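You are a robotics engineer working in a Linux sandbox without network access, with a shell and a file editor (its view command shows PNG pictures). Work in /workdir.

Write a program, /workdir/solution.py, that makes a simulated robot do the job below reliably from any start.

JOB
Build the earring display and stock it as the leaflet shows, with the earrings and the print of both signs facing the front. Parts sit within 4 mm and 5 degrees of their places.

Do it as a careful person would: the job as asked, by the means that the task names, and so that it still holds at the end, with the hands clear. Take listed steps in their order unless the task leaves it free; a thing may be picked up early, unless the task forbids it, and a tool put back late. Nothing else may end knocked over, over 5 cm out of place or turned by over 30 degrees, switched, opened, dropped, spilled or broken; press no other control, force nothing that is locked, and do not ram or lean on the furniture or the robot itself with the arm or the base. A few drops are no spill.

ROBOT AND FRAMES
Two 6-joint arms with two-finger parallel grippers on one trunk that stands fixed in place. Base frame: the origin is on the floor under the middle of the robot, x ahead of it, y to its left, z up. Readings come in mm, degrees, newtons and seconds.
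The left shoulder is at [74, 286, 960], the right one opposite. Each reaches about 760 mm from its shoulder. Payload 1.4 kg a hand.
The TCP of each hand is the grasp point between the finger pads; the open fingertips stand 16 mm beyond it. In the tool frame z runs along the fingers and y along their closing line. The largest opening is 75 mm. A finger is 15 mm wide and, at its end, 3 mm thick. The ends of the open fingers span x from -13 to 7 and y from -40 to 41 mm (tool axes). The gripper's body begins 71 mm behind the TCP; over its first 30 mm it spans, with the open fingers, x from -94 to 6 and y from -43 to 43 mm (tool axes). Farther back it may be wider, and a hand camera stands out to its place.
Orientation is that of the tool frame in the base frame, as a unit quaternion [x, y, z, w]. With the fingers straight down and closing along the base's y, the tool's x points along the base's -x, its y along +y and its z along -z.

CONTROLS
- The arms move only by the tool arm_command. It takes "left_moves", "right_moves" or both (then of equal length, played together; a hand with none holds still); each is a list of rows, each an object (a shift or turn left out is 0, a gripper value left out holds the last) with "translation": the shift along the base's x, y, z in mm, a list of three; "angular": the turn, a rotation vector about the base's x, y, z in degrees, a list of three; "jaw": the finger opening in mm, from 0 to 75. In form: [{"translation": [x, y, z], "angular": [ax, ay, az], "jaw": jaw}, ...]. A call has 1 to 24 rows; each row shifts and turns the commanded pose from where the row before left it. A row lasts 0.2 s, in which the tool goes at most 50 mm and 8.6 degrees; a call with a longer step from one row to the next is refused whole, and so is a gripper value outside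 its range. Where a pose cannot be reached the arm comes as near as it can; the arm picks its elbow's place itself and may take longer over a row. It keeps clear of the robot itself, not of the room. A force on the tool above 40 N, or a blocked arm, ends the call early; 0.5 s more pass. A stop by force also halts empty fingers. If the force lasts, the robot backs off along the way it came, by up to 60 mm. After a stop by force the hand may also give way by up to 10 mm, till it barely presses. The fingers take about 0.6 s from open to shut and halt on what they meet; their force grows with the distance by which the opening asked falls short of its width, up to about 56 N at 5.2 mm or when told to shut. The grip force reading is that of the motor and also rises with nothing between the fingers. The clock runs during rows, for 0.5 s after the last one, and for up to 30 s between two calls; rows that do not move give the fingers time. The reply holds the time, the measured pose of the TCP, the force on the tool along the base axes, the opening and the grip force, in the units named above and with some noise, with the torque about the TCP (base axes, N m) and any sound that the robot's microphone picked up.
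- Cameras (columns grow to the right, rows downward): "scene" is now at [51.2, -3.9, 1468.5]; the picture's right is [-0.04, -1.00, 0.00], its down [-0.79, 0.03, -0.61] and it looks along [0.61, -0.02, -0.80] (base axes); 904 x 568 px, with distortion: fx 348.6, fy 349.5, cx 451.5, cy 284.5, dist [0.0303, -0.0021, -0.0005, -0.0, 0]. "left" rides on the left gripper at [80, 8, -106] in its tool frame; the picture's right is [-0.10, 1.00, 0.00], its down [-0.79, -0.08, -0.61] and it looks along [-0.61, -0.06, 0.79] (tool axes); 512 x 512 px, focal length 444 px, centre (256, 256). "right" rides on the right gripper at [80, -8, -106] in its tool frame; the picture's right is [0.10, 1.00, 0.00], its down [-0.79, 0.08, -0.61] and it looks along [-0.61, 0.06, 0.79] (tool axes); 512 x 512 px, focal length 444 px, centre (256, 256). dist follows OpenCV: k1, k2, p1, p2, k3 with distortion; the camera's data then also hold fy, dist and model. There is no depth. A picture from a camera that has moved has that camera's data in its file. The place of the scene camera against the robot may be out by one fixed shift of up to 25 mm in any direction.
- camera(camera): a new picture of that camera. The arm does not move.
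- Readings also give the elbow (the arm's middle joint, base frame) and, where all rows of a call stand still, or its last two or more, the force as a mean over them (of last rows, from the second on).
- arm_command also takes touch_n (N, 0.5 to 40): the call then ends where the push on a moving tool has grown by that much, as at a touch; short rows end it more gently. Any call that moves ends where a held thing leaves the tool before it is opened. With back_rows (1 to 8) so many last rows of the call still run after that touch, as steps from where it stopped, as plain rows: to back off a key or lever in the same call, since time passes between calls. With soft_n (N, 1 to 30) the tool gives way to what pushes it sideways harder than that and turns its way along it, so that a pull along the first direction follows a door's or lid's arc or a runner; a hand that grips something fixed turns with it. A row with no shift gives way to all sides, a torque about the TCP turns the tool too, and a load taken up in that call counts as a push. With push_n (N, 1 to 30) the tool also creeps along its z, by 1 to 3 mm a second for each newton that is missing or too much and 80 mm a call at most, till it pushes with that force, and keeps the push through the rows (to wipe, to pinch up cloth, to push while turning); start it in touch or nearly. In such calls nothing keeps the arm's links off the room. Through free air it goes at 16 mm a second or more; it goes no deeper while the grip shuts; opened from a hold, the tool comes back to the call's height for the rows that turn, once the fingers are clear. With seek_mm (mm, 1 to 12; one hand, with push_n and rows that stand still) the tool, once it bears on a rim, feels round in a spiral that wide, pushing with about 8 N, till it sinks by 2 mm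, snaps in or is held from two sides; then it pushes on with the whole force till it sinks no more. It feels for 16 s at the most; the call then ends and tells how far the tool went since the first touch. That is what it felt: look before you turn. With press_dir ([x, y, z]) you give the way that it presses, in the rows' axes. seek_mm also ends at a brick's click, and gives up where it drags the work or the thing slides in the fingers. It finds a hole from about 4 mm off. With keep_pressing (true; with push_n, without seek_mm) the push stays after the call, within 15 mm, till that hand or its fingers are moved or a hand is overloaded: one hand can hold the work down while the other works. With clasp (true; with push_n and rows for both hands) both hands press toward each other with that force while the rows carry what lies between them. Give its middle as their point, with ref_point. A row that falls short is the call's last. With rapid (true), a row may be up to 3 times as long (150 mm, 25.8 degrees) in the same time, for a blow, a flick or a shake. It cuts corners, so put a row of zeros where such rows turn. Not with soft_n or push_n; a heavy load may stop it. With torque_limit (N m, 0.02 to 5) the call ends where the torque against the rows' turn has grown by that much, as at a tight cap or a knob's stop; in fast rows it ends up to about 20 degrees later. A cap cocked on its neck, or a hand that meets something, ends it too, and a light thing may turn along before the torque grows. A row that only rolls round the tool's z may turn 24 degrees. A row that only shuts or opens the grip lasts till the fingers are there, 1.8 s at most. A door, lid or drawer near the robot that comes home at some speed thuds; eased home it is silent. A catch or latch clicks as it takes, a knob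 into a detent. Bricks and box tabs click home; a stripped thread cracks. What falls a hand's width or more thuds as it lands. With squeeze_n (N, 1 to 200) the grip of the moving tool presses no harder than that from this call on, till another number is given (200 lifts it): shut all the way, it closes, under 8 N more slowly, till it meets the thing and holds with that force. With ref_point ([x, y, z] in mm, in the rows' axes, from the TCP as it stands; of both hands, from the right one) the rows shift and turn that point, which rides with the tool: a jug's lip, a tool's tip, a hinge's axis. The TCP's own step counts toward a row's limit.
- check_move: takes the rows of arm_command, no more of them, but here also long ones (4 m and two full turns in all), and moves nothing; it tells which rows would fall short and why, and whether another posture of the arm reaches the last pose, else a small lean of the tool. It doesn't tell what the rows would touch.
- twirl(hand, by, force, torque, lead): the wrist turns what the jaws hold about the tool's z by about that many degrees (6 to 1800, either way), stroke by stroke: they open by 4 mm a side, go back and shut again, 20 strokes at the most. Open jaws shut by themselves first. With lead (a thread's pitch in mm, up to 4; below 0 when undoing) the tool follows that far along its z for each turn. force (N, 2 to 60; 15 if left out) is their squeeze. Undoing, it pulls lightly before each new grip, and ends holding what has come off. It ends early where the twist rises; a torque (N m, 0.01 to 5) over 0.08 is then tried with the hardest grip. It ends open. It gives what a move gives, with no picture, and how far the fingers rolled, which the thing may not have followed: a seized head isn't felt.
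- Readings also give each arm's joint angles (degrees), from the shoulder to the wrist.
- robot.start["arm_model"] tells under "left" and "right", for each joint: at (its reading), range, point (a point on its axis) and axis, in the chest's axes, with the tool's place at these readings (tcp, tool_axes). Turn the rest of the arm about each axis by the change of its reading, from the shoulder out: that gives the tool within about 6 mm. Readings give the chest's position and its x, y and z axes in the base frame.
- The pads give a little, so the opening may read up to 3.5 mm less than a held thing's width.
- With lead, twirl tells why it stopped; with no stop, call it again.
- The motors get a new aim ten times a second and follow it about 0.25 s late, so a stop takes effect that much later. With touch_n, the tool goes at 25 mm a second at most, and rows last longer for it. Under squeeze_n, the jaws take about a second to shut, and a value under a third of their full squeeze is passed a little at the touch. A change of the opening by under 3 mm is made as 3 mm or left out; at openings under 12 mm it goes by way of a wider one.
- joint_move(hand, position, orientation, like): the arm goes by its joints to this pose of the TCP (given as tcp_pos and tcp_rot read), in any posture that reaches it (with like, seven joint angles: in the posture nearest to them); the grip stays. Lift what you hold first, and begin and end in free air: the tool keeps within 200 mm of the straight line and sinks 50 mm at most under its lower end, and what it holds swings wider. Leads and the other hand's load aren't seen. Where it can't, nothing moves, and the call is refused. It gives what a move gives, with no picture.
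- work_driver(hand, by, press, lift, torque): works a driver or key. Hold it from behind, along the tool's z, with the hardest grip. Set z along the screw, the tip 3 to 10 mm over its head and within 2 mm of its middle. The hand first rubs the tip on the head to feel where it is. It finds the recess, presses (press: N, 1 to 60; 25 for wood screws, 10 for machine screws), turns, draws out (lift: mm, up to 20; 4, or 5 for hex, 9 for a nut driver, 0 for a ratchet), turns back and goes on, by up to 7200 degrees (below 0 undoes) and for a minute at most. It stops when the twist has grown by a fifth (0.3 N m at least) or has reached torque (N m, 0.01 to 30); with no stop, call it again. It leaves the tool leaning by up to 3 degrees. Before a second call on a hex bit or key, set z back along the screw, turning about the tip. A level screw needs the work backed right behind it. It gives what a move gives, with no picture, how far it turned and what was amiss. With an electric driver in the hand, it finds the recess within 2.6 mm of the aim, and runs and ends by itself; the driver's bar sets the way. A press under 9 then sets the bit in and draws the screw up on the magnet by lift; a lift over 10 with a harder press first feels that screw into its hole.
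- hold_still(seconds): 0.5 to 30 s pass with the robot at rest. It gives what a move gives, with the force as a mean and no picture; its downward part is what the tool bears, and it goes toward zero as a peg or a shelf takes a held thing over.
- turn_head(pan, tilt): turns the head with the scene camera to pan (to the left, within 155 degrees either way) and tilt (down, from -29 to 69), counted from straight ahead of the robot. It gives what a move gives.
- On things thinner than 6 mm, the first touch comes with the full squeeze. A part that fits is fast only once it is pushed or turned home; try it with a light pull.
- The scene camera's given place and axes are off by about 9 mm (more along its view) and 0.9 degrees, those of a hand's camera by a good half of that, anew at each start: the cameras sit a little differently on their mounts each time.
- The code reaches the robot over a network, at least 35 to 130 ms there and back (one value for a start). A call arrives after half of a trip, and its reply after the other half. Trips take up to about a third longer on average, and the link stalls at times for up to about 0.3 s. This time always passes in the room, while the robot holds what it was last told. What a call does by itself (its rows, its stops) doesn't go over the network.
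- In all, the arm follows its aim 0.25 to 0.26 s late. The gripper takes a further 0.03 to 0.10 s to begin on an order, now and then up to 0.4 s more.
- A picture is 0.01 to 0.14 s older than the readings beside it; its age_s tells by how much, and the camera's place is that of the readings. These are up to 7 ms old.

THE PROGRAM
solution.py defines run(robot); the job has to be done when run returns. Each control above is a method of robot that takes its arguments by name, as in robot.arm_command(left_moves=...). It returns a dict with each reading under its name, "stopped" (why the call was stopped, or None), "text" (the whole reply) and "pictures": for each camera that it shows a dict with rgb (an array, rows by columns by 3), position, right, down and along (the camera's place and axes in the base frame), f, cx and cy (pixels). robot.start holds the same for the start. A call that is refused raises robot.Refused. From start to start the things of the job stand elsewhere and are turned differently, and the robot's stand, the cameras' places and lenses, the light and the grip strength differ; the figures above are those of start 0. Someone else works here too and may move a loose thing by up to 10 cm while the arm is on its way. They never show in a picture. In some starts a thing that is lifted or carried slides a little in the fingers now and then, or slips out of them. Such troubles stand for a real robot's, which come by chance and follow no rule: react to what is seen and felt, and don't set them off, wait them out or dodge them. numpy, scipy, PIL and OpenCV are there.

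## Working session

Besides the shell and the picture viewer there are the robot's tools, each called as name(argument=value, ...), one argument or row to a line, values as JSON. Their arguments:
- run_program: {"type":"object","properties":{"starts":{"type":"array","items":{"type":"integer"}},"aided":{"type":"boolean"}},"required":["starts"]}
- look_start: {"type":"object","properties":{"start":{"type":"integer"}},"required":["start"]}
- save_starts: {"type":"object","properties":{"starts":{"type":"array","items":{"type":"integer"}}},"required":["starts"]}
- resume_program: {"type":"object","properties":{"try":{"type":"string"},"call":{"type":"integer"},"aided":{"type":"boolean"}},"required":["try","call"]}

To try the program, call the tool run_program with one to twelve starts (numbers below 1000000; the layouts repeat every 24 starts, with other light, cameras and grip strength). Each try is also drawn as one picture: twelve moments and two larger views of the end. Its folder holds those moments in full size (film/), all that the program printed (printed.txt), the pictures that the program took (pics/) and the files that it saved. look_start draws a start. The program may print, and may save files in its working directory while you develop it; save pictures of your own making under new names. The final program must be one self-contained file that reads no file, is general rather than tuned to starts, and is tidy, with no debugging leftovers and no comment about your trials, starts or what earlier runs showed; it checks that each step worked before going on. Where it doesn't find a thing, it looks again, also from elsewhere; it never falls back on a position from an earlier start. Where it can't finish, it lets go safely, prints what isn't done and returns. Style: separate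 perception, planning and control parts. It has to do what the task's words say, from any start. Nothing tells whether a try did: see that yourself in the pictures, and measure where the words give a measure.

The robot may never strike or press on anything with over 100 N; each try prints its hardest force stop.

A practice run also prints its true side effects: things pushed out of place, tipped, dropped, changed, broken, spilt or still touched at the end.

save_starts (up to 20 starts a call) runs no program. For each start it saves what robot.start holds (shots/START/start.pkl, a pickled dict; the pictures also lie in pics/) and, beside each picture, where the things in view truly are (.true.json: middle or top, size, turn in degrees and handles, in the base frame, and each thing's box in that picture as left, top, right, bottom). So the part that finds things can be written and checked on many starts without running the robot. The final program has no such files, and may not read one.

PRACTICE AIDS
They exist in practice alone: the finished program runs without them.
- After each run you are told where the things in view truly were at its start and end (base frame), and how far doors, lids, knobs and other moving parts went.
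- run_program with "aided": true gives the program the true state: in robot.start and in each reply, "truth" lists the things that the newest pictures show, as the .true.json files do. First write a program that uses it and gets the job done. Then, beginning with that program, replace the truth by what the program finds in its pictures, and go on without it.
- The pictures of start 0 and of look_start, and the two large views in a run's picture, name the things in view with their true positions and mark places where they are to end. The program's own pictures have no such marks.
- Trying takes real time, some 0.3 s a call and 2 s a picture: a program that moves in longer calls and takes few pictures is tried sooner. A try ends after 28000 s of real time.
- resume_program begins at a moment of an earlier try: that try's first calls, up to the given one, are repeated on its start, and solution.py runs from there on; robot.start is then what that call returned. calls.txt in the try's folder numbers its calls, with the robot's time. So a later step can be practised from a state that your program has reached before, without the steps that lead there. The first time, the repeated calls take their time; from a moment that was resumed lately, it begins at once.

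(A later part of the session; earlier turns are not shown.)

```bash
cd /workdir/dev; cat src/d_vision.py src/f_planning.py
```

```text
# ======================================================================================
# Perception: fitting the models' edges to a picture
# ======================================================================================

class View:
    """What a camera takes in from where it is believed to be; the picture may be still to come."""

    def __init__(self, belief, camera, rgb=None, focal=FOCAL, centre=(255.5, 255.5), size=(PIXELS, PIXELS)):
        self.camera, self.frame = camera, f'{camera} camera'
        self.focal, self.centre, self.size = focal, np.array(centre), np.array(size)
        self.image = None if rgb is None else cv2.GaussianBlur(rgb.astype(np.float32), (0, 0), .6)
        self.mask = self.robot_mask(belief)

    def project(self, points):
        return points[..., :2] / np.maximum(points[..., 2:], 4) * self.focal + self.centre

    def robot_mask(self, belief):
        """Where the robot's own arms are in the way."""
        mask = np.zeros(self.size[::-1], np.uint8)
        for hand in HANDS:
            to_camera = belief.relative(hand, self.frame)
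            doubt = belief.spread(hand, self.frame)[:3].max()
            for hull in hand_hulls(belief.opening[hand]):
                points = carry(to_camera, hull)
                if points[:, 2].min() > 0 or hand == self.camera:
                    outline = cv2.convexHull(self.project(points).astype(np.int32))
                    margin = 4 + min(25, 1.5 * doubt * self.focal / max(points[:, 2].mean(), 60))
                    cv2.fillConvexPoly(mask, outline, 1)
                    cv2.polylines(mask, [outline], True, 1, int(2 * margin))
            if hand != self.camera:
                links, radii = arm_balls(hand, belief.true_joints(hand))
                centres = np.vstack([carry(to_camera, HAND_BALLS[:, :3]), carry(inverse(belief.world(self.frame)), links)])
                for centre, radius in zip(centres, np.r_[HAND_BALLS[:, 3], radii] + min(doubt, 15)):
                    if centre[2] > radius:
                        cv2.circle(mask, self.project(centre).astype(int), int(radius * self.focal / centre[2]), 1, -1)
        return mask > 0

    def shows(self, points):
        pixels = self.project(points)
        inside = (points[:, 2] > 20) & (pixels > 4).all(1) & (pixels < self.size - 5).all(1)
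        inside[inside] = ~self.mask[tuple(pixels[inside, ::-1].astype(int).T)]
        return inside


class Dots:
    """Dots on model edges as some views should show them, and how each moves across its edge with the state."""

    def __init__(self, pieces):
        """A piece: view, owner, pose in the camera, its sensitivity, points, tangents, ways to the bright side, edges."""
        columns = []
        for number, (view, owner, T, sensitivity, points, tangents, bright, edges) in enumerate(pieces):
            seen = carry(T, points)
            pixels = view.project(seen)
            along = view.project(carry(T, points + .1 * tangents)) - pixels
            normal = along[:, ::-1] * (-1, 1) / length(along)[:, None]
            polarity = np.sign(((view.project(carry(T, points + .1 * bright)) - pixels) * normal).sum(1))
            scale = view.focal / seen[:, 2:]
            by_shift = np.c_[normal, -(normal * seen[:, :2]).sum(1) / seen[:, 2]] * scale @ T[:3, :3]
            by_state = np.c_[by_shift, np.cross(points, by_shift) * RAD] @ sensitivity
            columns.append((np.full(len(points), view.camera), np.full(len(points), owner), pixels, normal, polarity,
                            by_state, scale[:, 0], edges + 1000 * number))
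        self.views = list(dict.fromkeys(piece[0] for piece in pieces))
        self.camera, self.owner, self.pixels, self.normal, self.polarity, self.by_state, scale, edges = \
            (np.concatenate(column) for column in zip(*columns))
        _, self.edge, counts = np.unique(edges, return_inverse=True, return_counts=True)
        self.fellows = counts[self.edge]
        self.vote = np.minimum(1, np.sqrt(4 / self.fellows))
        self.weight = 1 / (.35 ** 2 + (.1 * scale) ** 2) / np.maximum(1, self.fellows / 3)

    def peaks(self, reach):
        shown = [(view, self.camera == view.camera) for view in self.views]
        found = [edge_peaks(view.image, self.pixels[own], self.normal[own], self.polarity[own], reach)
                 for view, own in shown if own.any()]
        return [np.concatenate(column) for column in zip(*found)]


def dots_of_things(belief, views, names):
    pieces = []
    for view in views:
        to_things = {name: belief.relative(view.frame, name) for name in belief.things()}
        for name in names:
            shape, T = shape_of(name), inverse(to_things[name])
            to_eye = to_things[name][:3, 3] - shape.points
            to_eye /= length(to_eye)[:, None]
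            facing, other_facing = (to_eye * shape.face).sum(1), (to_eye * shape.other_face).sum(1)
            crease = (facing > 0) & (other_facing > 0)
            on_top = shape.face[:, 2] > .5
            chosen = np.flatnonzero((np.maximum(facing, other_facing) > .03) & (on_top | ~crease)
                                    & (np.abs((to_eye * shape.tangent).sum(1)) < .97)
                                    & view.shows(carry(T, shape.points)))
            for other, to_other in to_things.items():
                lifted = shape.points[chosen] + .2 * (shape.face[chosen] + shape.other_face[chosen])
                hidden = shape_of(other).hides(to_other[:3, 3], carry(to_other @ T, lifted))
                chosen = chosen[~hidden]
            shaded = (facing > 0) & on_top & (crease | shape.rim)
            pieces.append((view, name, T, belief.sensitivity(name, view.frame), shape.points[chosen],
                           shape.tangent[chosen], -(shape.other_face * shaded[:, None])[chosen], shape.edge[chosen]))
    return Dots(pieces)


FINGER_OUTLINE = np.array([[6.8, 25.2, -55.4], [6.6, 7.5, -12.6], [6.5, 2.65, 15], [5.6, .2, 15],
                           [-5.4, -.2, 13.7], [-32.4, .9, -16]])


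def dots_of_fingers(belief, view):
    """The outline of the camera's own dark fingers against the table."""
    hand, pieces = view.camera, []
    edges = np.repeat(np.arange(5), (14, 10, 2, 3, 14))
    along = np.concatenate([np.linspace(0, 1, count + 2)[1:-1] for count in np.bincount(edges)])
    T = belief.relative(hand, view.frame)
    for outline, way in zip(finger_pair(FINGER_OUTLINE, belief.opening[hand]), (1, -1)):
        tangents = np.diff(outline, axis=0)[edges]
        points = outline[edges] + along[:, None] * tangents
        tangents /= length(tangents)[:, None]
        outward = way * np.cross(points - inverse(T)[:3, 3], tangents)
        chosen = (np.abs(view.project(carry(T, points)) - view.centre) < view.size / 2 - 5).all(1)
        pieces.append((view, hand, T, belief.sensitivity(hand, view.frame), points[chosen], tangents[chosen],
                       (outward / length(outward)[:, None])[chosen], edges[chosen]))
    return Dots(pieces)


def edge_peaks(image, pixels, normal, polarity, reach):
    """The strongest picture edges along each dot's normal: offsets in pixels and strengths from 0 to 1."""
    steps = np.arange(-reach - 1, reach + 1.01, .5)
    line = pixels[:, None] + normal[:, None] * steps[:, None]
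    aside = (normal[:, ::-1] * (-1, 1))[:, None]
    profile = np.mean([cv2.remap(image, (line + k * aside).astype(np.float32), None, cv2.INTER_LINEAR,
                                 borderMode=cv2.BORDER_REPLICATE) for k in (-2, -.7, .7, 2)], axis=0)
    rise, colour = profile[:, 2:] - profile[:, :-2], profile[:, 1:-1]
    light, light_rise = colour.mean(2), rise.mean(2)
    hue_rise = rise - colour * (light_rise / (light + 1))[..., None]
    slope = np.sqrt(light_rise ** 2 + 2 * (hue_rise ** 2).sum(2))
    before, here, after = slope[:, :-2], slope[:, 1:-1], slope[:, 2:]
    peak = (here >= after) & (here > before) & (light_rise[:, 1:-1] * polarity[:, None] >= 0)
    clearness = (here / (light[:, 1:-1] + 40)) ** 2
    strength = peak * clearness / (clearness + .045 ** 2)
    offset = steps[2:-2] + peak * .25 * (after - before) / np.maximum(2 * here - after - before, 1e-6)
    # The camera's tone curve draws an edge toward its dark side.
    contrast = np.pad((light[:, 4:] - light[:, :-4]) / (light[:, 4:] + light[:, :-4] + 20), ((0, 0), (1, 1)), 'edge')
    offset += .31 * contrast + .12 * np.tanh(10 * contrast)
    best = np.argsort(-strength, axis=1)[:, :3 + reach // 8]
    return np.take_along_axis(offset, best, 1), np.take_along_axis(strength, best, 1)


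def search_change(moves, spots, offset, strength, beam=120):
    """The change of state that puts most dots on picture edges.

    A beam search: one dot after another is paired with each picture edge near it, or with none.
    Each pairing narrows the guess, and guesses are ranked by how well all dots could still fit.
    """
    some = np.argsort(RANDOM.exponential(size=len(moves)) / spots.vote)[:220]
    moves, offset, strength = moves[some], offset[some].astype(np.float32), strength[some].astype(np.float32)
    sizes, ways = np.linalg.eigh(moves.T @ moves / len(moves))
    ways = ways.T[-np.clip((sizes > .15 ** 2).sum(), 1, 16):]
    moves = (moves @ ways.T).astype(np.float32)
    pairs = (moves[:, :, None] * moves[:, None]).reshape(len(moves), -1)
    mean, cov = np.zeros((1, len(ways)), np.float32), np.eye(len(ways), dtype=np.float32)[None]
    # A dot is a good one to pair if its neighbours on the same edge see picture edges at the same offsets.
    alike = np.exp(-.5 * (offset[:, None, :, None] - offset[None, :, None]) ** 2 / 2) * strength[None, :, None]
    fellows = spots.edge[some][:, None] == spots.edge[some]
    backing = strength * (alike.max(3) * fellows[..., None]).sum(1) / (1 + fellows.sum(1))[:, None]
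    fresh = np.ones(len(moves))
    for _ in range(2 * len(ways) + 4):
        variance = cov.reshape(len(cov), -1) @ pairs.T
        appeal = np.sqrt(variance[:20].mean(0)) * backing.max(1) * fresh
        k = appeal.argmax()
        if variance[:20, k].mean() < .5:
            break
        fresh[fellows[k]] *= .5
        fresh[k] = 0
        spread = variance[:, k] + .5
        gain = cov @ moves[k] / spread[:, None]
        miss = offset[k] - (mean @ moves[k])[:, None]
        guess, peak = np.nonzero((miss ** 2 < 12 * spread[:, None]) & (strength[k] > .15) & (spread[:, None] > 1.2))
        narrowed = cov - gain[:, :, None] * gain[:, None] * spread[:, None, None]
        mean = np.concatenate([mean, mean[guess] + gain[guess] * miss[guess, peak][:, None]])
        cov = np.concatenate([cov, narrowed[guess]])
        variance = (cov.reshape(len(cov), -1) @ pairs.T).clip(0)[..., None] + 1
        fit = strength * np.exp(-.5 * (offset - (mean @ moves.T)[..., None]) ** 2 / variance) / variance ** .25
        merit = fit.max(2).mean(1) - .002 * (mean ** 2).sum(1)
        best = np.argsort(-merit)[:beam]
        mean, cov = mean[best], cov[best]
    return mean[0] @ ways


class Fit:
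    """The belief corrected by pictures, and for each thing how many of its dots lie on picture edges."""

    def __init__(self, belief, dots_in):
        self.belief, self.found, self.expected, self.surprise = belief, {}, {}, 0
        root = belief.cov_root()
        state, trial = np.zeros(root.shape[1]), belief
        for narrowing in (1, .15, 0):
            spots = dots_in(trial)
            if len(spots.owner) < 6:
                return
            moves = spots.by_state @ root
            doubt = narrowing * np.percentile(length(moves), 80)
            offset, strength = spots.peaks(int(np.clip(3 + 3 * doubt, 4, 120)))
            step = narrowing * search_change(narrowing * moves, spots, offset, strength) if doubt > .8 else 0 * state
            for blur in (1.5, 1, .7, .7):
                miss = offset - (moves @ step)[:, None]
                trust = strength * np.exp(-.5 * (miss / blur) ** 2)
                miss, trust = miss[np.arange(len(miss)), trust.argmax(1)], trust.max(1)
                # An edge that shows only here and there is more likely chance.
                weight = spots.weight * trust * np.minimum(1, 2 * np.bincount(spots.edge, trust)[spots.edge] / spots.fellows)
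                information = moves.T * weight @ moves + np.eye(len(state))
                step = step + np.linalg.solve(information, moves.T @ (weight * miss) - state - step)
            state = state + step
            trial = belief.changed(root @ state)
        trial.cov = root @ np.linalg.solve(information, root.T)
        self.belief, self.spots, self.trust, self.surprise = trial, spots, trust, length(state)
        for name in set(spots.owner):
            votes = spots.vote * (spots.owner == name)
            self.found[name], self.expected[name] = votes @ trust, votes.sum()

    def share(self, name=None):
        """The part of the expected dots that was found, of one thing or of all."""
        names = [name] if name else self.found
        return sum(self.found.get(n, 0) for n in names) / (2 + sum(self.expected.get(n, 0) for n in names))

    def merit(self):
        shares = [self.share(name) for name in self.found if self.expected[name] > 12]
        return (2 * self.share() + min(shares, default=self.share())) / 3


def best_fit(belief, views, names, loose=(), plausible=lambda belief: True):
    """Fits the named things; if they match poorly, the loose poses are given more and more freedom."""
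    best = None
    for freedom in (0, 1, 2.5, 0, 2.5):
        trial = belief.copy()
        for name in loose:
            if belief.parent[name] in HANDS:
                trial.allow_slip(name, 1.5 * freedom)
            else:
                trial.loosen(name, freedom * (lying(1.5, .6) if belief.parent[name] == 'table' else TOOL_SPREAD))
        fit = Fit(trial, lambda guess: dots_of_things(guess, views, names))
        if not plausible(fit.belief):
            fit.found.clear()
        if best is None or fit.merit() > best.merit() + .03:
            best = fit
        if best.merit() > .64:
            break
    return best
# ======================================================================================
# Planning: clearance, routes, viewpoints and grips
# ======================================================================================

FAR = 45.
JAW_PLAY = 16.
STAND_OFF = 32.
ROBOT_BODY = Shape([((-300, -450, 0), (150, 450, 895)), ((-100, -60, 0), (90, 60, 1600))], [])


def surroundings(belief):
    """Keep-out boxes around the patch of table that the job's things take up."""
    points = np.vstack([carry(belief.world(name), grid(*shape_of(name).bounds.T)) for name in belief.things()])
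    (_, right, _), (back, left, _) = points.min(0), points.max(0)
    top = belief.world('table')[2, 3]
    return Shape([((back + 25, -2000, 0), (2000, 2000, 2000)), ((290, -2000, 0), (2000, right - 105, 1300)),
                  ((330, left + 45, 0), (2000, 2000, top + 90))], [])


class Space:
    """Everything that one arm, and what it holds, could run into."""

    def __init__(self, belief, hand, fence, ignore=(), alone=False):
        self.belief, self.hand = belief, hand
        held = belief.riders(hand)
        self.load = np.vstack([np.zeros((0, 3))] + [carry(belief.relative(name, hand), shape_of(name).points[::3])
                                                    for name in held if name not in ignore])
        self.solids = [(shape_of(name), inverse(belief.world(name)))
                       for name in belief.things() if name not in held and name not in ignore]
        self.solids += [(fence, np.eye(4)), (ROBOT_BODY, np.eye(4))]
        self.top = belief.world('table')[2, 3]
        self.balls, self.radii = np.zeros((0, 3)), np.zeros(0)
        if not alone:
            self.avoid_other_arm(belief.true_joints(OTHER[hand]))

    @staticmethod
    def of_one(belief, hand, name):
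        space = Space(belief, hand, ROBOT_BODY, alone=True)
        space.solids = [(shape_of(name), inverse(belief.world(name)))]
        return space

    def avoid_other_arm(self, q):
        other = OTHER[self.hand]
        balls, radii = arm_cloud(other, q, self.belief.opening[other])
        keep = (radii > 0) | (np.arange(len(radii)) % 7 == 0)
        self.balls, self.radii = np.vstack([self.balls, balls[keep]]), np.r_[self.radii, radii[keep] + 14]

    def cloud(self, postures, opening):
        points, radii = arm_cloud(self.hand, postures, opening)
        return (np.concatenate([carry(tool_pose(self.hand, postures), self.load), points], 1),
                np.r_[np.zeros(len(self.load)), radii])

    def room_to_other_arm(self, postures, opening):
        points, radii = self.cloud(postures, opening)
        keep = (radii > 0) | (np.arange(len(radii)) % 5 == 0)
        apart = cdist(points[:, keep].reshape(-1, 3), self.balls) - self.radii
        return (apart.min(1, initial=FAR + 60).reshape(len(postures), -1) - radii[keep]).min(1)

    def room(self, points, radii):
        """The least distance to the table and the solids, up to FAR, for each of many clouds of balls."""
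        every, every_radius = points.reshape(-1, 3), np.tile(radii, len(points))
        room = np.minimum(every[:, 2] - self.top - every_radius + 4 * (every_radius == 0), FAR)
        for shape, to_shape in self.solids:
            local = carry(to_shape, every)
            near = (np.abs(local - shape.middle) - shape.size / 2).max(1) - every_radius < room
            if shape is ROBOT_BODY:
                near &= np.tile(np.arange(len(radii)) < len(radii) - 4, len(points))
            room[near] = np.minimum(room[near], shape.distance(local[near]) - every_radius[near])
        return room.reshape(len(points), -1).min(1)

    def clearance(self, postures, opening):
        room = self.room(*self.cloud(postures, opening))
        return np.minimum(room, self.room_to_other_arm(postures, opening)) if len(self.balls) else room

    def slack(self, postures):
        return joint_slack(self.belief.as_read(self.hand, postures))

    def reach(self, tools):
        return self.slack(joints_for(self.hand, tools))


JOINT_COST = np.array([8, 8, 7, 4, 3, 2.])


def travel(q0, q1):
    """Roughly how far the hand goes between two postures."""
    return length((q1 - q0) * JOINT_COST)


def route(space, start, goal, opening):
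    """Postures to go through, by straight moves of the joints, from start to goal."""
    ends = np.array([start, goal])
    end_room, end_places = space.clearance(ends, opening), tool_pose(space.hand, ends)[:, :3, 3]
    for margin in (28, 18, 9):
        def free(a, b):
            postures = np.linspace(a, b, int(travel(a, b) / 14) + 2)
            away = cdist(tool_pose(space.hand, postures)[:, :3, 3], end_places)
            needed = np.minimum(margin, (end_room - 2 + .25 * (away - 8).clip(0)).min(1))
            return all((space.clearance(postures[k::4], opening) > needed[k::4]).all() for k in range(min(4, len(postures))))

        path = [start, goal] if free(start, goal) else detour(space, start, goal, free)
        if path:
            k = 0
            while k < len(path) - 2:
                if free(path[k], path[k + 2]):
                    del path[k + 1]
                else:
                    k += 1
            return path[1:]
    raise Setback(f'no free way for the {space.hand} arm')


def detour(space, start, goal, free):
    """Grows a tree of free moves from each end, mostly upward and back, until the two meet."""
    trees = [[start]], [[goal]]
    for attempt in range(120):
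        tree, other_tree = trees[attempt % 2], trees[1 - attempt % 2]
        branch = tree[0 if attempt < 16 else RANDOM.integers(len(tree))]
        lift = pose(RANDOM.normal((-25, 0, 55), 10 + min(attempt, 45)))
        q = joints_for(space.hand, lift @ tool_pose(space.hand, branch[-1]))
        q[3:] += RANDOM.normal(0, min(attempt / 2, 18), 3)
        q[2] = max(q[2], JOINT_LOW[2] + 6)
        if space.slack(q) < 1 or not free(branch[-1], q):
            continue
        tree.append(branch + [q])
        for other in sorted(other_tree, key=lambda path: travel(path[-1], q))[:2] + other_tree[-1:]:
            if free(q, other[-1]):
                path = tree[-1] + other[::-1]
                return path[::-1] if attempt % 2 else path
    return None


def viewpoints(space, target, opening, near=170, far=380):
    """Free postures from which the hand's camera has the target in the open part of its picture."""
    count = 6000
    heading, down = RANDOM.uniform(-130, 130, count), RANDOM.uniform(8, 80, count)
    angles = np.c_[heading, down + 90, RANDOM.normal(90, 22, count)]
    aside = np.c_[RANDOM.normal(8, 6, count), RANDOM.normal(0, 6, count)]
    sight = Rotation.from_euler('ZYZ', angles, degrees=True)
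    cameras = np.tile(np.eye(4), (count, 1, 1))
    cameras[:, :3, :3] = (sight * Rotation.from_euler('XY', -aside, degrees=True)).as_matrix()
    cameras[:, :3, 3] = target - sight.apply(Z) * RANDOM.uniform(near, far, (count, 1))
    postures = joints_for(space.hand, cameras @ inverse(space.belief.local[f'{space.hand} camera']))
    postures = postures[(space.slack(postures) > 5) & (np.abs(postures[:, 4]) < 70)][:260]
    return postures[space.clearance(postures, opening) > 24] if len(postures) else postures


def foresee(belief, hand, q, names):
    """The belief as sure as it would be after a picture from this posture, and how many dots that would show."""
    belief = belief.copy()
    belief.set_joints(hand, belief.as_read(hand, q))
    spots = dots_of_things(belief, [View(belief, hand)], names)
    information = spots.by_state.T * (.35 * spots.weight) @ spots.by_state
    belief.cov = np.linalg.solve(np.eye(len(information)) + belief.cov @ information, belief.cov)
    return belief, len(spots.weight)


def doubt_after(belief, hand, q, names, concern):
    belief, count = foresee(belief, hand, q, names)
    rows = concern(belief)
    return np.sqrt(np.trace(rows @ belief.cov @ rows.T)) * (1 + 40 / (10 + count))


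def ranked_views(space, target, names, concern, **distances):
    """Postures for a look at the named things, the most telling first."""
    belief, hand = space.belief, space.hand
    postures = viewpoints(space, target, belief.opening[hand], **distances)[:60]
    here = belief.true_joints(hand)
    return sorted(postures, key=lambda q: doubt_after(belief, hand, q, names, concern) * (1 + travel(here, q) / 5000))


def pinch(point, tilt, across, flip):
    """Tool pose that pinches a plate along 'across', leaning in its plane, with the lowest fingertip corner at point."""
    along = np.cross(across, Z)
    z = np.sin(tilt * RAD) * along - np.cos(tilt * RAD) * Z
    y = flip * across
    return pose(point - TIP * z + 6 * abs(np.sin(tilt * RAD)) * Z, np.c_[np.cross(y, z), y, z])


def grips_for(kind):
    """Tool poses in the part's own axes, their costs, and the thickness between the fingers."""
    shape = SHAPES[kind]
    if kind == 'side':
        thickness = shape.size[0]
        grips = [(pinch(np.array([0, y, z]), -tilt, X, -1), np.hypot(y - 28, z - 55) / 25 + abs(tilt - 40) / 25)
                 for tilt in (20, 30, 40, 50, 60, 70) for y, z in ((35, 75), (25, 55), (10, 52), (-5, 48), (-12, 36))]
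    else:
        thickness = shape.size[1]
        bite, offsets, reach = {'card': (14, (0, -8, 8), 8), 'price': (14, (0, -8, 8), 8),
                                'header': (20, (0, -20, 20, -40, 40, -60, 60), 25),
                                'shelf': (10, (0, -15, 15, -30, 30, -45, 45), 20)}[kind]
        grips = [(pinch(np.array([x, 0, shape.size[2] - bite]), tilt, Y, flip), abs(x) / reach + abs(tilt) / 15)
                 for x in offsets for tilt in range(-56, 57, 8) for flip in (1, -1)]
    return np.array([grip for grip, _ in grips]), np.array([cost for _, cost in grips]), thickness
```

```bash
cd /workdir/dev; cat src/f_seats.py src/f_workplace.py src/g_control.py
```

```text
# ======================================================================================
# Planning: where each part belongs and how it goes in
# ======================================================================================

class Seat:
    """A part's place, given by where its two lower ends come to rest in what holds it.

    The seat's axes: x along the part, y across it, z up.  Nothing is chamfered, so the part goes in
    aslant: the end called 'end' (-1 or 1 along x) comes first, with the other one higher by 'rise'.
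    """

    def __init__(self, name, ends, depth, rise):
        self.name, self.kind, self.ends, self.depth, self.rise = name, kind_of(name), ends, depth, rise
        self.holders = list(dict.fromkeys(holder for holder, _ in ends))
        self.bridges = len(self.holders) == 2
        self.half = SIDE_X if self.bridges else SHAPES[self.kind].size[:2].max() / 2
        self.axes = turn(Z, 90 if self.kind == 'side' else 0)
        self.parent = 'base' if self.bridges else self.holders[0]
        self.roll = {'shelf': -4, 'header': 3}.get(self.kind, 0)
        self.end = 1

    def frame(self, belief):
        a, b = (carry(belief.world(holder), np.array(point)) for holder, point in self.ends)
        x = (b - a) / length(b - a)
        y = np.cross(Z, x) / length(np.cross(Z, x))
        return pose((a + b) / 2, np.c_[x, y, np.cross(x, y)])

    def part(self, belief):
        """The part's pose in the seat's axes."""
        return inverse(self.frame(belief)) @ belief.world(self.name) @ self.axes

    def placed(self, belief, part=np.eye(4)):
        """The part's pose in the room, from its pose in the seat's axes."""
        return self.frame(belief) @ part @ self.axes.T

    def tip(self, end):
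        return X * self.half * end

    def miss(self, belief, end):
        """How far one end of the part is from its place."""
        holder, point = self.ends[end > 0]
        way = carry(belief.world(self.name) @ self.axes, self.tip(end)) - carry(belief.world(holder), np.array(point))
        return way @ self.frame(belief)[:3, :3]

    def possible(self, belief):
        """No end can lie deeper than its place, nor below the rim unless it is in line."""
        misses = [self.miss(belief, end) for end in (-1, 1)]
        return all(z > -2.5 and (z > self.depth - 4 or abs(y) < 3.5) for _, y, z in misses if self.kind != 'header')

    def home(self, belief, end):
        """Where one end of the part belongs, in the seat's axes; leaning holders shift it a little."""
        holder, point = self.ends[end > 0]
        return carry(inverse(self.frame(belief)) @ belief.world(holder), np.array(point)) - self.tip(end)

    def slanted(self, end, place, other_y, other_z, roll=0):
        """A pose in the seat's axes, given the shift of one end and the other end's y and z."""
        yaw, pitch = np.degrees(end * (place[1:] - np.array([other_y, other_z])) / 2 / self.half)
        return pose(place + self.tip(end)) @ turn(Z, yaw) @ turn(Y, -pitch) @ turn(X, roll) @ pose(-self.tip(end))

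    def landing(self, end):
        """Where an end is set down: off its place to the side from which an edge of it catches."""
        return {'shelf': np.array([2.2 * end, 2.2, 0]), 'header': 1.5 * Y}.get(self.kind, -X * end * 7.)

    def approach(self, height):
        place = self.landing(self.end) + Z * (self.depth + height)
        return self.slanted(self.end, place, place[1], place[2] + self.rise, self.roll)

    def concern(self, belief):
        """How the two ends' misses change with the state."""
        return np.vstack([(transfer(self.axes @ pose(self.tip(end))) @ belief.sensitivity(self.name, holder))[:3]
                          * [[1 if self.kind == 'shelf' else .6], [1], [.7]] for end, (holder, _) in zip((-1, 1), self.ends)])


def slot_seat(name, holder, x, y, rise):
    kind = kind_of(name)
    along = (Y if kind == 'side' else X) * SHAPES[kind].size[:2].max() / 2
    middle = np.array([x, y, shape_of(holder).size[2] - SLOT_DEPTH[kind]])
    return Seat(name, [(holder, middle - along), (holder, middle + along)], SLOT_DEPTH[kind], rise)


def side_seat(name, way):
    return slot_seat(name, 'base', way * SIDE_X, SIDE_Y, 18)


def shelf_seat(name, sides, level):
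    return Seat(name, [(side, (0, TENON_Y[level], STEP_TOP[level])) for side in sides], TENON_HEIGHT, 20)


def card_seat(name, shelf, way):
    return slot_seat(name, shelf, way * CARD_X, 0, 11)


def price_seat():
    return slot_seat('price', 'base', 0, PRICE_Y, 12)


def header_seat(sides):
    return Seat('header', [(side, (0, NOTCH_Y, NOTCH_FLOOR)) for side in sides], POST_TOP - NOTCH_FLOOR, 14)
# ======================================================================================
# Planning: bringing the work within reach
# ======================================================================================
# The base, and the signs at the back of the card rest, may come beyond the reach of an upright hand.

FACING = -90.
GYRATION = 130.
STRIDE = np.array([1, 1, GYRATION * RAD])
SIGN_REACH = 500.
RIM_FROM, RIM_TO, RIM_BITE = SIDE_X + 3.5, 115., 8.


def apart(name, spots, other, other_spot):
    """The widest gap, seen from above, between a thing at many spots and another thing; below zero if they overlap."""
    def one_way(box, visitor, T):
        points = carry(T, shape_of(visitor).footprint())[..., :2]
        return (np.maximum(points.min(-2), -points.max(-2)) - shape_of(box).size[:2] / 2).max(-1)

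    return np.maximum(one_way(other, name, inverse(flat(other_spot)) @ flat(spots)),
                      one_way(name, other, flat(spots * (0, 0, -1)) @ flat((other_spot - spots * (1, 1, 0)))))


def overhang(bench, name, spots):
    return bench.beyond_front(carry(flat(spots), shape_of(name).footprint())).max(-1)


def nearer_hand(belief, name):
    return min(HANDS, key=lambda hand: length(belief.world(name)[:3, 3] - ROOT[hand]))


def drawn_near(belief):
    """The spot to which the card rest has to be drawn for the header to be within reach."""
    rest, header = belief.world('card rest'), belief.world('header')
    root = ROOT[nearer_hand(belief, 'card rest')]
    pulls = np.arange(0, 150, 5)
    reached = length((header[:3, 3] - np.outer(pulls, rest[:3, 1]) - root)[:, :2]) < SIGN_REACH
    return spot_of(rest @ shift(y=-pulls[reached.argmax() if reached.any() else -1]))


def choose_workplace(belief, bench, seats):
    """The spot for the base at which every seat is well within the reach of the hand that fetches its part."""
    rest, near = belief.spot('card rest'), drawn_near(belief)
    spots = grid(np.arange(370, 521, 15), np.arange(-160, 161, 15), FACING + np.arange(-18, 19, 3))
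    gaps = np.min([apart('base', spots, 'card rest', rest), apart('base', spots, 'card rest', near),
                   apart('base', spots, 'side rest', belief.spot('side rest')) - 25], axis=0)
    cost = (np.maximum(overhang(bench, 'base', spots) + 8, 0) / 14) ** 1.5 + (np.maximum(30 - gaps, 0) / 6) ** 2 + gaps / 100
    spots, cost = spots[cost.argsort()[:500]], np.sort(cost)[:500]
    plan, stocker = belief.copy(), nearer_hand(belief, 'card rest')
    plan.local['base'], plan.local['card rest'] = flat(spots[0]), flat(near)
    for seat in seats:
        hand = stocker if plan.parent[seat.name] == 'card rest' else OTHER[stocker]
        grips, costs, opening = fitting_grips(plan, hand, seat)
        goals = inverse(plan.world('base')) @ np.array([seat.placed(plan, part) for part in (seat.approach(25), np.eye(4))])
        tools = plan.on_table(spots)[:, None, None] @ (goals[:, None] @ grips)
        slack = Space(plan, hand, ROBOT_BODY, alone=True).reach(tools).min(1)
        cost = cost + (costs / 3 + 40 / slack.clip(2) + (2 - slack).clip(0)).min(1, initial=99)
        plan.put(seat.name, seat.parent, inverse(plan.world(seat.parent)) @ seat.placed(plan), np.zeros(6))
    return spots[cost.argmin()]


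def fitting_grips(belief, hand, seat):
    """The grips that leave the hand room both where the part comes and at its seat."""
    grips, costs, thickness = grips_for(seat.kind)
    here, opening = belief.world(seat.name), thickness + JAW_PLAY
    loose = [name for name in belief.things() if kind_of(name) == 'shelf' and belief.parent[name] == 'table']
    space = Space(belief, hand, ROBOT_BODY, ignore=[seat.name] + loose, alone=True)
    able = np.ones(len(grips), bool)
    for part in (here, seat.placed(belief)):
        able &= space.room(*hand_cloud(part @ grips, opening)) > 5
    able &= Space.of_one(belief, hand, seat.name).room(*hand_cloud(here @ grips, opening)) > 3.5
    if seat.kind != 'shelf':
        able &= space.reach(here @ grips) > 8
    return grips[able], costs[able], opening


def slide_path(belief, bench, goal):
    """Spots that take the base to its goal, clear of the rests and of as many shelves as may be, turning near the robot."""
    start = belief.spot('base')
    others = [name for name in belief.things() if belief.parent[name] == 'table' and name != 'base']
    swing = wrap(goal[2] - start[2])
    best = None
    for swing in [swing] + [swing - 360 * np.sign(swing)] * int(abs(swing) > 150):
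        end = np.r_[goal[:2], start[2] + swing]
        vias, scatter = np.linspace(start, end, 4)[1:3], np.array([50, 50, 10 + abs(swing) / 3])
        for _ in range(6):
            trials = vias + np.r_[np.zeros((1, 2, 3)), RANDOM.normal(0, 1, (120, 2, 3)) * scatter]
            keys = [np.tile(start, (len(trials), 1)), trials[:, 0], trials[:, 1], np.tile(end, (len(trials), 1))]
            paths = np.concatenate([np.linspace(a, b, 12, axis=1)[:, 1:] for a, b in zip(keys, keys[1:])], 1)
            steps = np.diff(paths, axis=1, prepend=keys[0][:, None]) * STRIDE
            bother = 1 + ((overhang(bench, 'base', paths) - 30).clip(0) / 15) ** 2
            cost = (np.abs(steps[..., 2]) * (paths[..., 0] - 490).clip(0) / 40).sum(1)
            for name in others:
                room = apart('base', paths, name, belief.spot(name))
                if kind_of(name) == 'shelf':
                    cost += 12 * (15 - room.min(1)).clip(0, 20)
                else:
                    bother += ((20 - room).clip(0) / 6) ** 2
            cost += (length(steps) * bother).sum(1)
            vias, scatter = trials[cost.argmin()], scatter * .6
        if best is None or cost.min() < best[0]:
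            best = cost.min(), [start, *vias, end]
    keys = [key * STRIDE for key in best[1]]
    return np.vstack([keys[0]] + [dots(a, b, 8)[1:] for a, b in zip(keys, keys[1:])]) / STRIDE


def in_the_way(belief, name, spots, path):
    """How much nearer than it should a shelf lies to the base's path, and to its goal."""
    along = np.min([apart(name, spots, 'base', spot) for spot in path[::-3]], axis=0)
    return np.maximum(10 - along, 22 - apart(name, spots, 'base', path[-1]))


def parking_spots(belief, bench, name, path, hand):
    """Spots on the bare table where a shelf is out of the base's way and easy to pick up again, the best first."""
    spots = grid(np.arange(300, 621, 10), np.arange(-100, 560, 15) * SIGN[hand], FACING + np.array([0, -15, 15, -30, 30, 70, 90, 110]))
    room = bench.room(carry(flat(spots), shape_of(name).footprint(25))).min(-1)
    spots, room = spots[room > 0], room[room > 0]
    room = np.minimum(room + 10, 8 - in_the_way(belief, name, spots, path))
    for other in belief.things():
        if belief.parent[other] == 'table' and other not in (name, 'base'):
            room = np.minimum(room, apart(name, spots, other, belief.spot(other)) - 6)
    turned = np.abs(wrap(spots[:, 2] - belief.spot(name)[2], 180))
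    cost = 30 / room.clip(1, 30) + turned / 60 + ((length(spots[:, :2] - ROOT[hand][:2]) - 400).clip(0) / 60) ** 2
    return spots[room > 8][cost[room > 8].argsort()]


def rim_grips():
    """Tool poses, in the base's axes, with one finger in a long slot and the other one outside."""
    grips = np.array([pinch(np.array([way * (RIM_FROM + RIM_TO) / 2, SIDE_Y + along, 20 - RIM_BITE]), tilt, X, flip)
                      for way in (-1, 1) for along in (-52, -26, 0, 26, 52) for tilt in range(-45, 46, 9) for flip in (1, -1)])
    points, radii = hand_cloud(grips, RIM_TO - RIM_FROM)
    sunk = (points[..., 2] - radii < 23) & (np.abs(points[..., 0]) - radii < RIM_TO - 5)
    in_slot = (np.abs(points[..., 1] - SIDE_Y) < 66) & (np.abs(points[..., 0]) - radii > RIM_FROM - 6.2)
    return grips[(in_slot | ~sunk).all(1) & ((points[..., 2] - radii).min(1) > 8)]


def choose_rim_grip(belief, fence, path):
    """The hand and grip that can take the base farthest along its path, and how many spots far."""
    grips, choices = rim_grips(), []
    for hand in HANDS:
        space = Space(belief, hand, fence, ignore=['base'], alone=True)
        tools = belief.on_table(path)[:, None] @ grips
        postures = joints_for(hand, tools)
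        slack = np.minimum.accumulate(np.minimum(space.slack(postures), space.reach(shift(z=35) @ tools)), axis=0)
        counts = (slack > 12).sum(0)
        comfort = np.minimum(slack[counts - 1, np.arange(len(grips))], 25) / 8
        for k in np.argsort(-counts - comfort)[:30]:
            if counts[k] > 1:
                free = np.minimum.accumulate(space.clearance(postures[:counts[k]:2, k], 40)) > 7
                count = min(counts[k], 2 * free.sum())
                choices.append((count + comfort[k], hand, grips[k], count))
    return max(choices, key=lambda choice: choice[0], default=(0, None, None, 0))[1:]
# ======================================================================================
# Control: the arms
# ======================================================================================

JOINT_STIFFNESS = np.array([80, 80, 80, 20, 10, 10.]) * 1000 * RAD
FRICTION_LEAD = np.array([.3, .75, .55, .45, .3, .35])
WEIGHT_LEAD = np.array([0, -.25, .1, .05, 0, 0])


def friction_scale(hand, q):
    """The shoulder's friction grows with the weight that it bears."""
    return np.array([1, .33 + 1.55 * max(sag(hand, q)[1], .1), 1, 1, 1, 1])


class Arm:
    """One soft arm.  Each joint trails its aim by a dead band, which is learnt and led."""

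    def __init__(self, rig, hand):
        self.rig, self.hand, self.belief = rig, hand, rig.belief
        self.command = rig.tool_reading[hand]
        self.lead = {way: WEIGHT_LEAD + way * FRICTION_LEAD for way in (1, -1)}
        self.way, self.turning_point = np.zeros(6), self.belief.read[hand]
        self.jaw = WIDE_OPEN

    @property
    def joints(self):
        return self.belief.true_joints(self.hand)

    @property
    def frame(self):
        """The tool's pose by the joint model alone; goals for the tool are given in these terms."""
        return tool_pose(self.hand, self.joints)

    @property
    def opening(self):
        return self.belief.opening[self.hand]

    def posture_for(self, tool):
        return joints_for(self.hand, tool @ inverse(self.belief.local[self.hand]))

    def aims(self, postures, lead):
        """Motor aims that bring the joints through these true postures."""
        middle, half = (self.lead[1] + self.lead[-1]) / 2, (self.lead[1] - self.lead[-1]) / 2
        aims = []
        for wanted in self.belief.as_read(self.hand, np.array(postures)):
            turned = np.abs(wanted - self.turning_point) > .08
            self.way = np.where(turned, np.sign(wanted - self.turning_point), self.way)
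            self.turning_point = np.where(turned, wanted - .07 * self.way, self.turning_point)
            aims.append(wanted + (middle + self.way * lead * (half + BACKLASH)) * friction_scale(self.hand, wanted))
        return np.array(aims)

    def wind_up(self, forces, point):
        """How far the aims have to lie beyond the joints for the tool to exert forces at a point."""
        return np.array(forces) @ leverage(self.hand, self.joints, point)[:, :3].T / JOINT_STIFFNESS

    def rows(self, aims):
        rows = []
        for target in tool_pose(self.hand, np.clip(aims, JOINT_LOW - (1, 1, 7, 1, 1, 1), JOINT_HIGH + 1)):
            way = target[:3, 3] - self.command[:3, 3]
            angle = Rotation.from_matrix(target[:3, :3] @ self.command[:3, :3].T).as_rotvec(degrees=True)
            parts = int(max(length(way) / 49, length(angle) / 8.5)) + 1
            rows += [{'translation': (way / parts).tolist(), 'angular': (angle / parts).tolist()}] * parts
            self.command = target
        return rows

    def move(self, postures, free=True):
        before = self.belief.read[self.hand]
        self.rig.run({self.hand: self.rows(self.aims(postures, 1))})
        if free:
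            self.learn_lead(before)

    def bear(self, tools, forces, point):
        """Moves through tool poses in touch with something, exerting forces at a point."""
        aims = self.aims(self.posture_for(np.array(tools)), 1) + self.wind_up(forces, point)
        self.rig.run({self.hand: self.rows(aims)})
        self.belief.strain(self.hand, point)

    def learn_lead(self, before):
        q = self.belief.read[self.hand]
        trail = (joints_for(self.hand, self.command) - q) / friction_scale(self.hand, q)
        for way in (1, -1):
            surprise = np.clip(trail - self.lead[way], -.8, .8)
            telling = (self.way == way) & ((way * (q - before) > .15) | (way * surprise > 0))
            self.lead[way] = self.lead[way] + .6 * surprise * telling
            self.lead[-way] = self.lead[-way] + .25 * surprise * telling * (way * (q - before) > .15)
        middle = (self.lead[1] + self.lead[-1]) / 2
        half = np.clip((self.lead[1] - self.lead[-1]) / 2, .1, 2 * FRICTION_LEAD)
        self.lead = {1: middle + half, -1: middle - half}

    def follow(self, path, pace=38.):
        """Goes through the postures of a route, easing into each."""
        postures, q = [], self.joints
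        for goal in path:
            places = tool_pose(self.hand, np.linspace(q, goal, 9))
            steps = [gap(a, b) for a, b in zip(places, places[1:])]
            count = int(8 * max(max(length(s[:3]) / pace, length(s[3:]) / (pace / 5.4)) for s in steps)) + 1
            share = np.r_[.4, np.ones(count - 1), .45, .15].cumsum()
            postures += [q + (goal - q) * s for s in share / share[-1]]
            q = goal
        self.move(postures)

    def glide(self, tool, pace=6., **how):
        """Moves the tool in a straight line."""
        here = self.belief.world(self.hand)
        change = gap(here, tool)
        steps = int(max(length(change[:3]) / pace, length(change[3:]) / (pace / 3))) + 1
        self.move(self.posture_for(between(here, tool, steps)), **how)

    def settle(self, tool, point, allowed, tries=6):
        """Closes in on a tool pose until the error at a point is within what is allowed, in that point's axes."""
        for attempt in range(tries + 1):
            now = self.belief.world(self.hand)
            held = inverse(tool) @ point
            error = gap(now @ held, point) / allowed
            if np.abs(error).max() < 1 or attempt == tries:
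                return np.abs(error).max()
            J = transfer(self.belief.local[self.hand] @ held) @ jacobian(self.hand, self.joints) / np.c_[allowed]
            wanted = error - np.clip(error, -.3, .3) * (np.abs(error) < .6)
            step = np.linalg.solve(J.T @ J + np.eye(6) * .6, J.T @ wanted)
            self.turning_point = self.belief.read[self.hand]
            self.move([self.joints + step])

    def relax(self):
        """Takes the motors' pull off whatever the hand touches."""
        self.rig.run({self.hand: self.rows(self.aims([self.joints], 0))})
        self.way, self.turning_point = np.zeros(6), self.belief.read[self.hand]

    def set_jaw(self, jaw, squeeze=200):
        self.jaw = jaw
        self.rig.run({self.hand: [{'jaw': float(jaw)}]}, squeeze_n=squeeze)

    def start_over(self):
        """After a stop the command is not known, so it is set anew."""
        T = self.rig.tool_reading[self.hand]
        self.command, self.way, self.turning_point = T, np.zeros(6), self.belief.read[self.hand]


class Rig:
    """The link to the robot: sends rows, takes in readings and pictures."""

    def __init__(self, robot):
        self.robot, self.belief = robot, Belief()
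        self.tool_reading, self.force, self.grip_force = {}, {}, {}
        self.take(robot.start)
        self.arms = {hand: Arm(self, hand) for hand in HANDS}

    def take(self, reply):
        for hand in HANDS:
            angles, sign = reply[f'{hand}_joint angles'], SIGN[hand]
            q = np.array([-sign * angles[0], angles[1], angles[3], angles[4], sign * (angles[5] - 90), -sign * angles[6]])
            T = pose(reply[f'{hand}_tcp_pos'], Rotation.from_quat(reply[f'{hand}_tcp_rot']).as_matrix())
            # The tool's place is read more finely than the joints.
            q = q + np.linalg.pinv(jacobian(hand, q)[:3], 1e-2) @ gap(tool_pose(hand, q), T)[:3]
            self.belief.set_joints(hand, q)
            self.belief.opening[hand] = reply[f'{hand}_opening']
            self.tool_reading[hand], self.force[hand] = T, np.array(reply[f'{hand}_force'])
            self.grip_force[hand] = reply[f'{hand}_gripper_force']

    def run(self, rows, **options):
        count = max(map(len, rows.values()))
        rows = {hand: some + [{}] * (count - len(some)) for hand, some in rows.items()}
        for first in range(0, count, 24):
            reply = self.robot.arm_command(**{f'{hand}_moves': some[first:first + 24] for hand, some in rows.items()},
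                                           **options)
            self.take(reply)
            if reply['stopped']:
                for hand in rows:
                    self.arms[hand].start_over()
                raise Setback(f"stopped: {reply['stopped']}")

    def view(self, hand):
        return View(self.belief, hand, self.robot.camera(camera=hand)['pictures'][hand]['rgb'])
```

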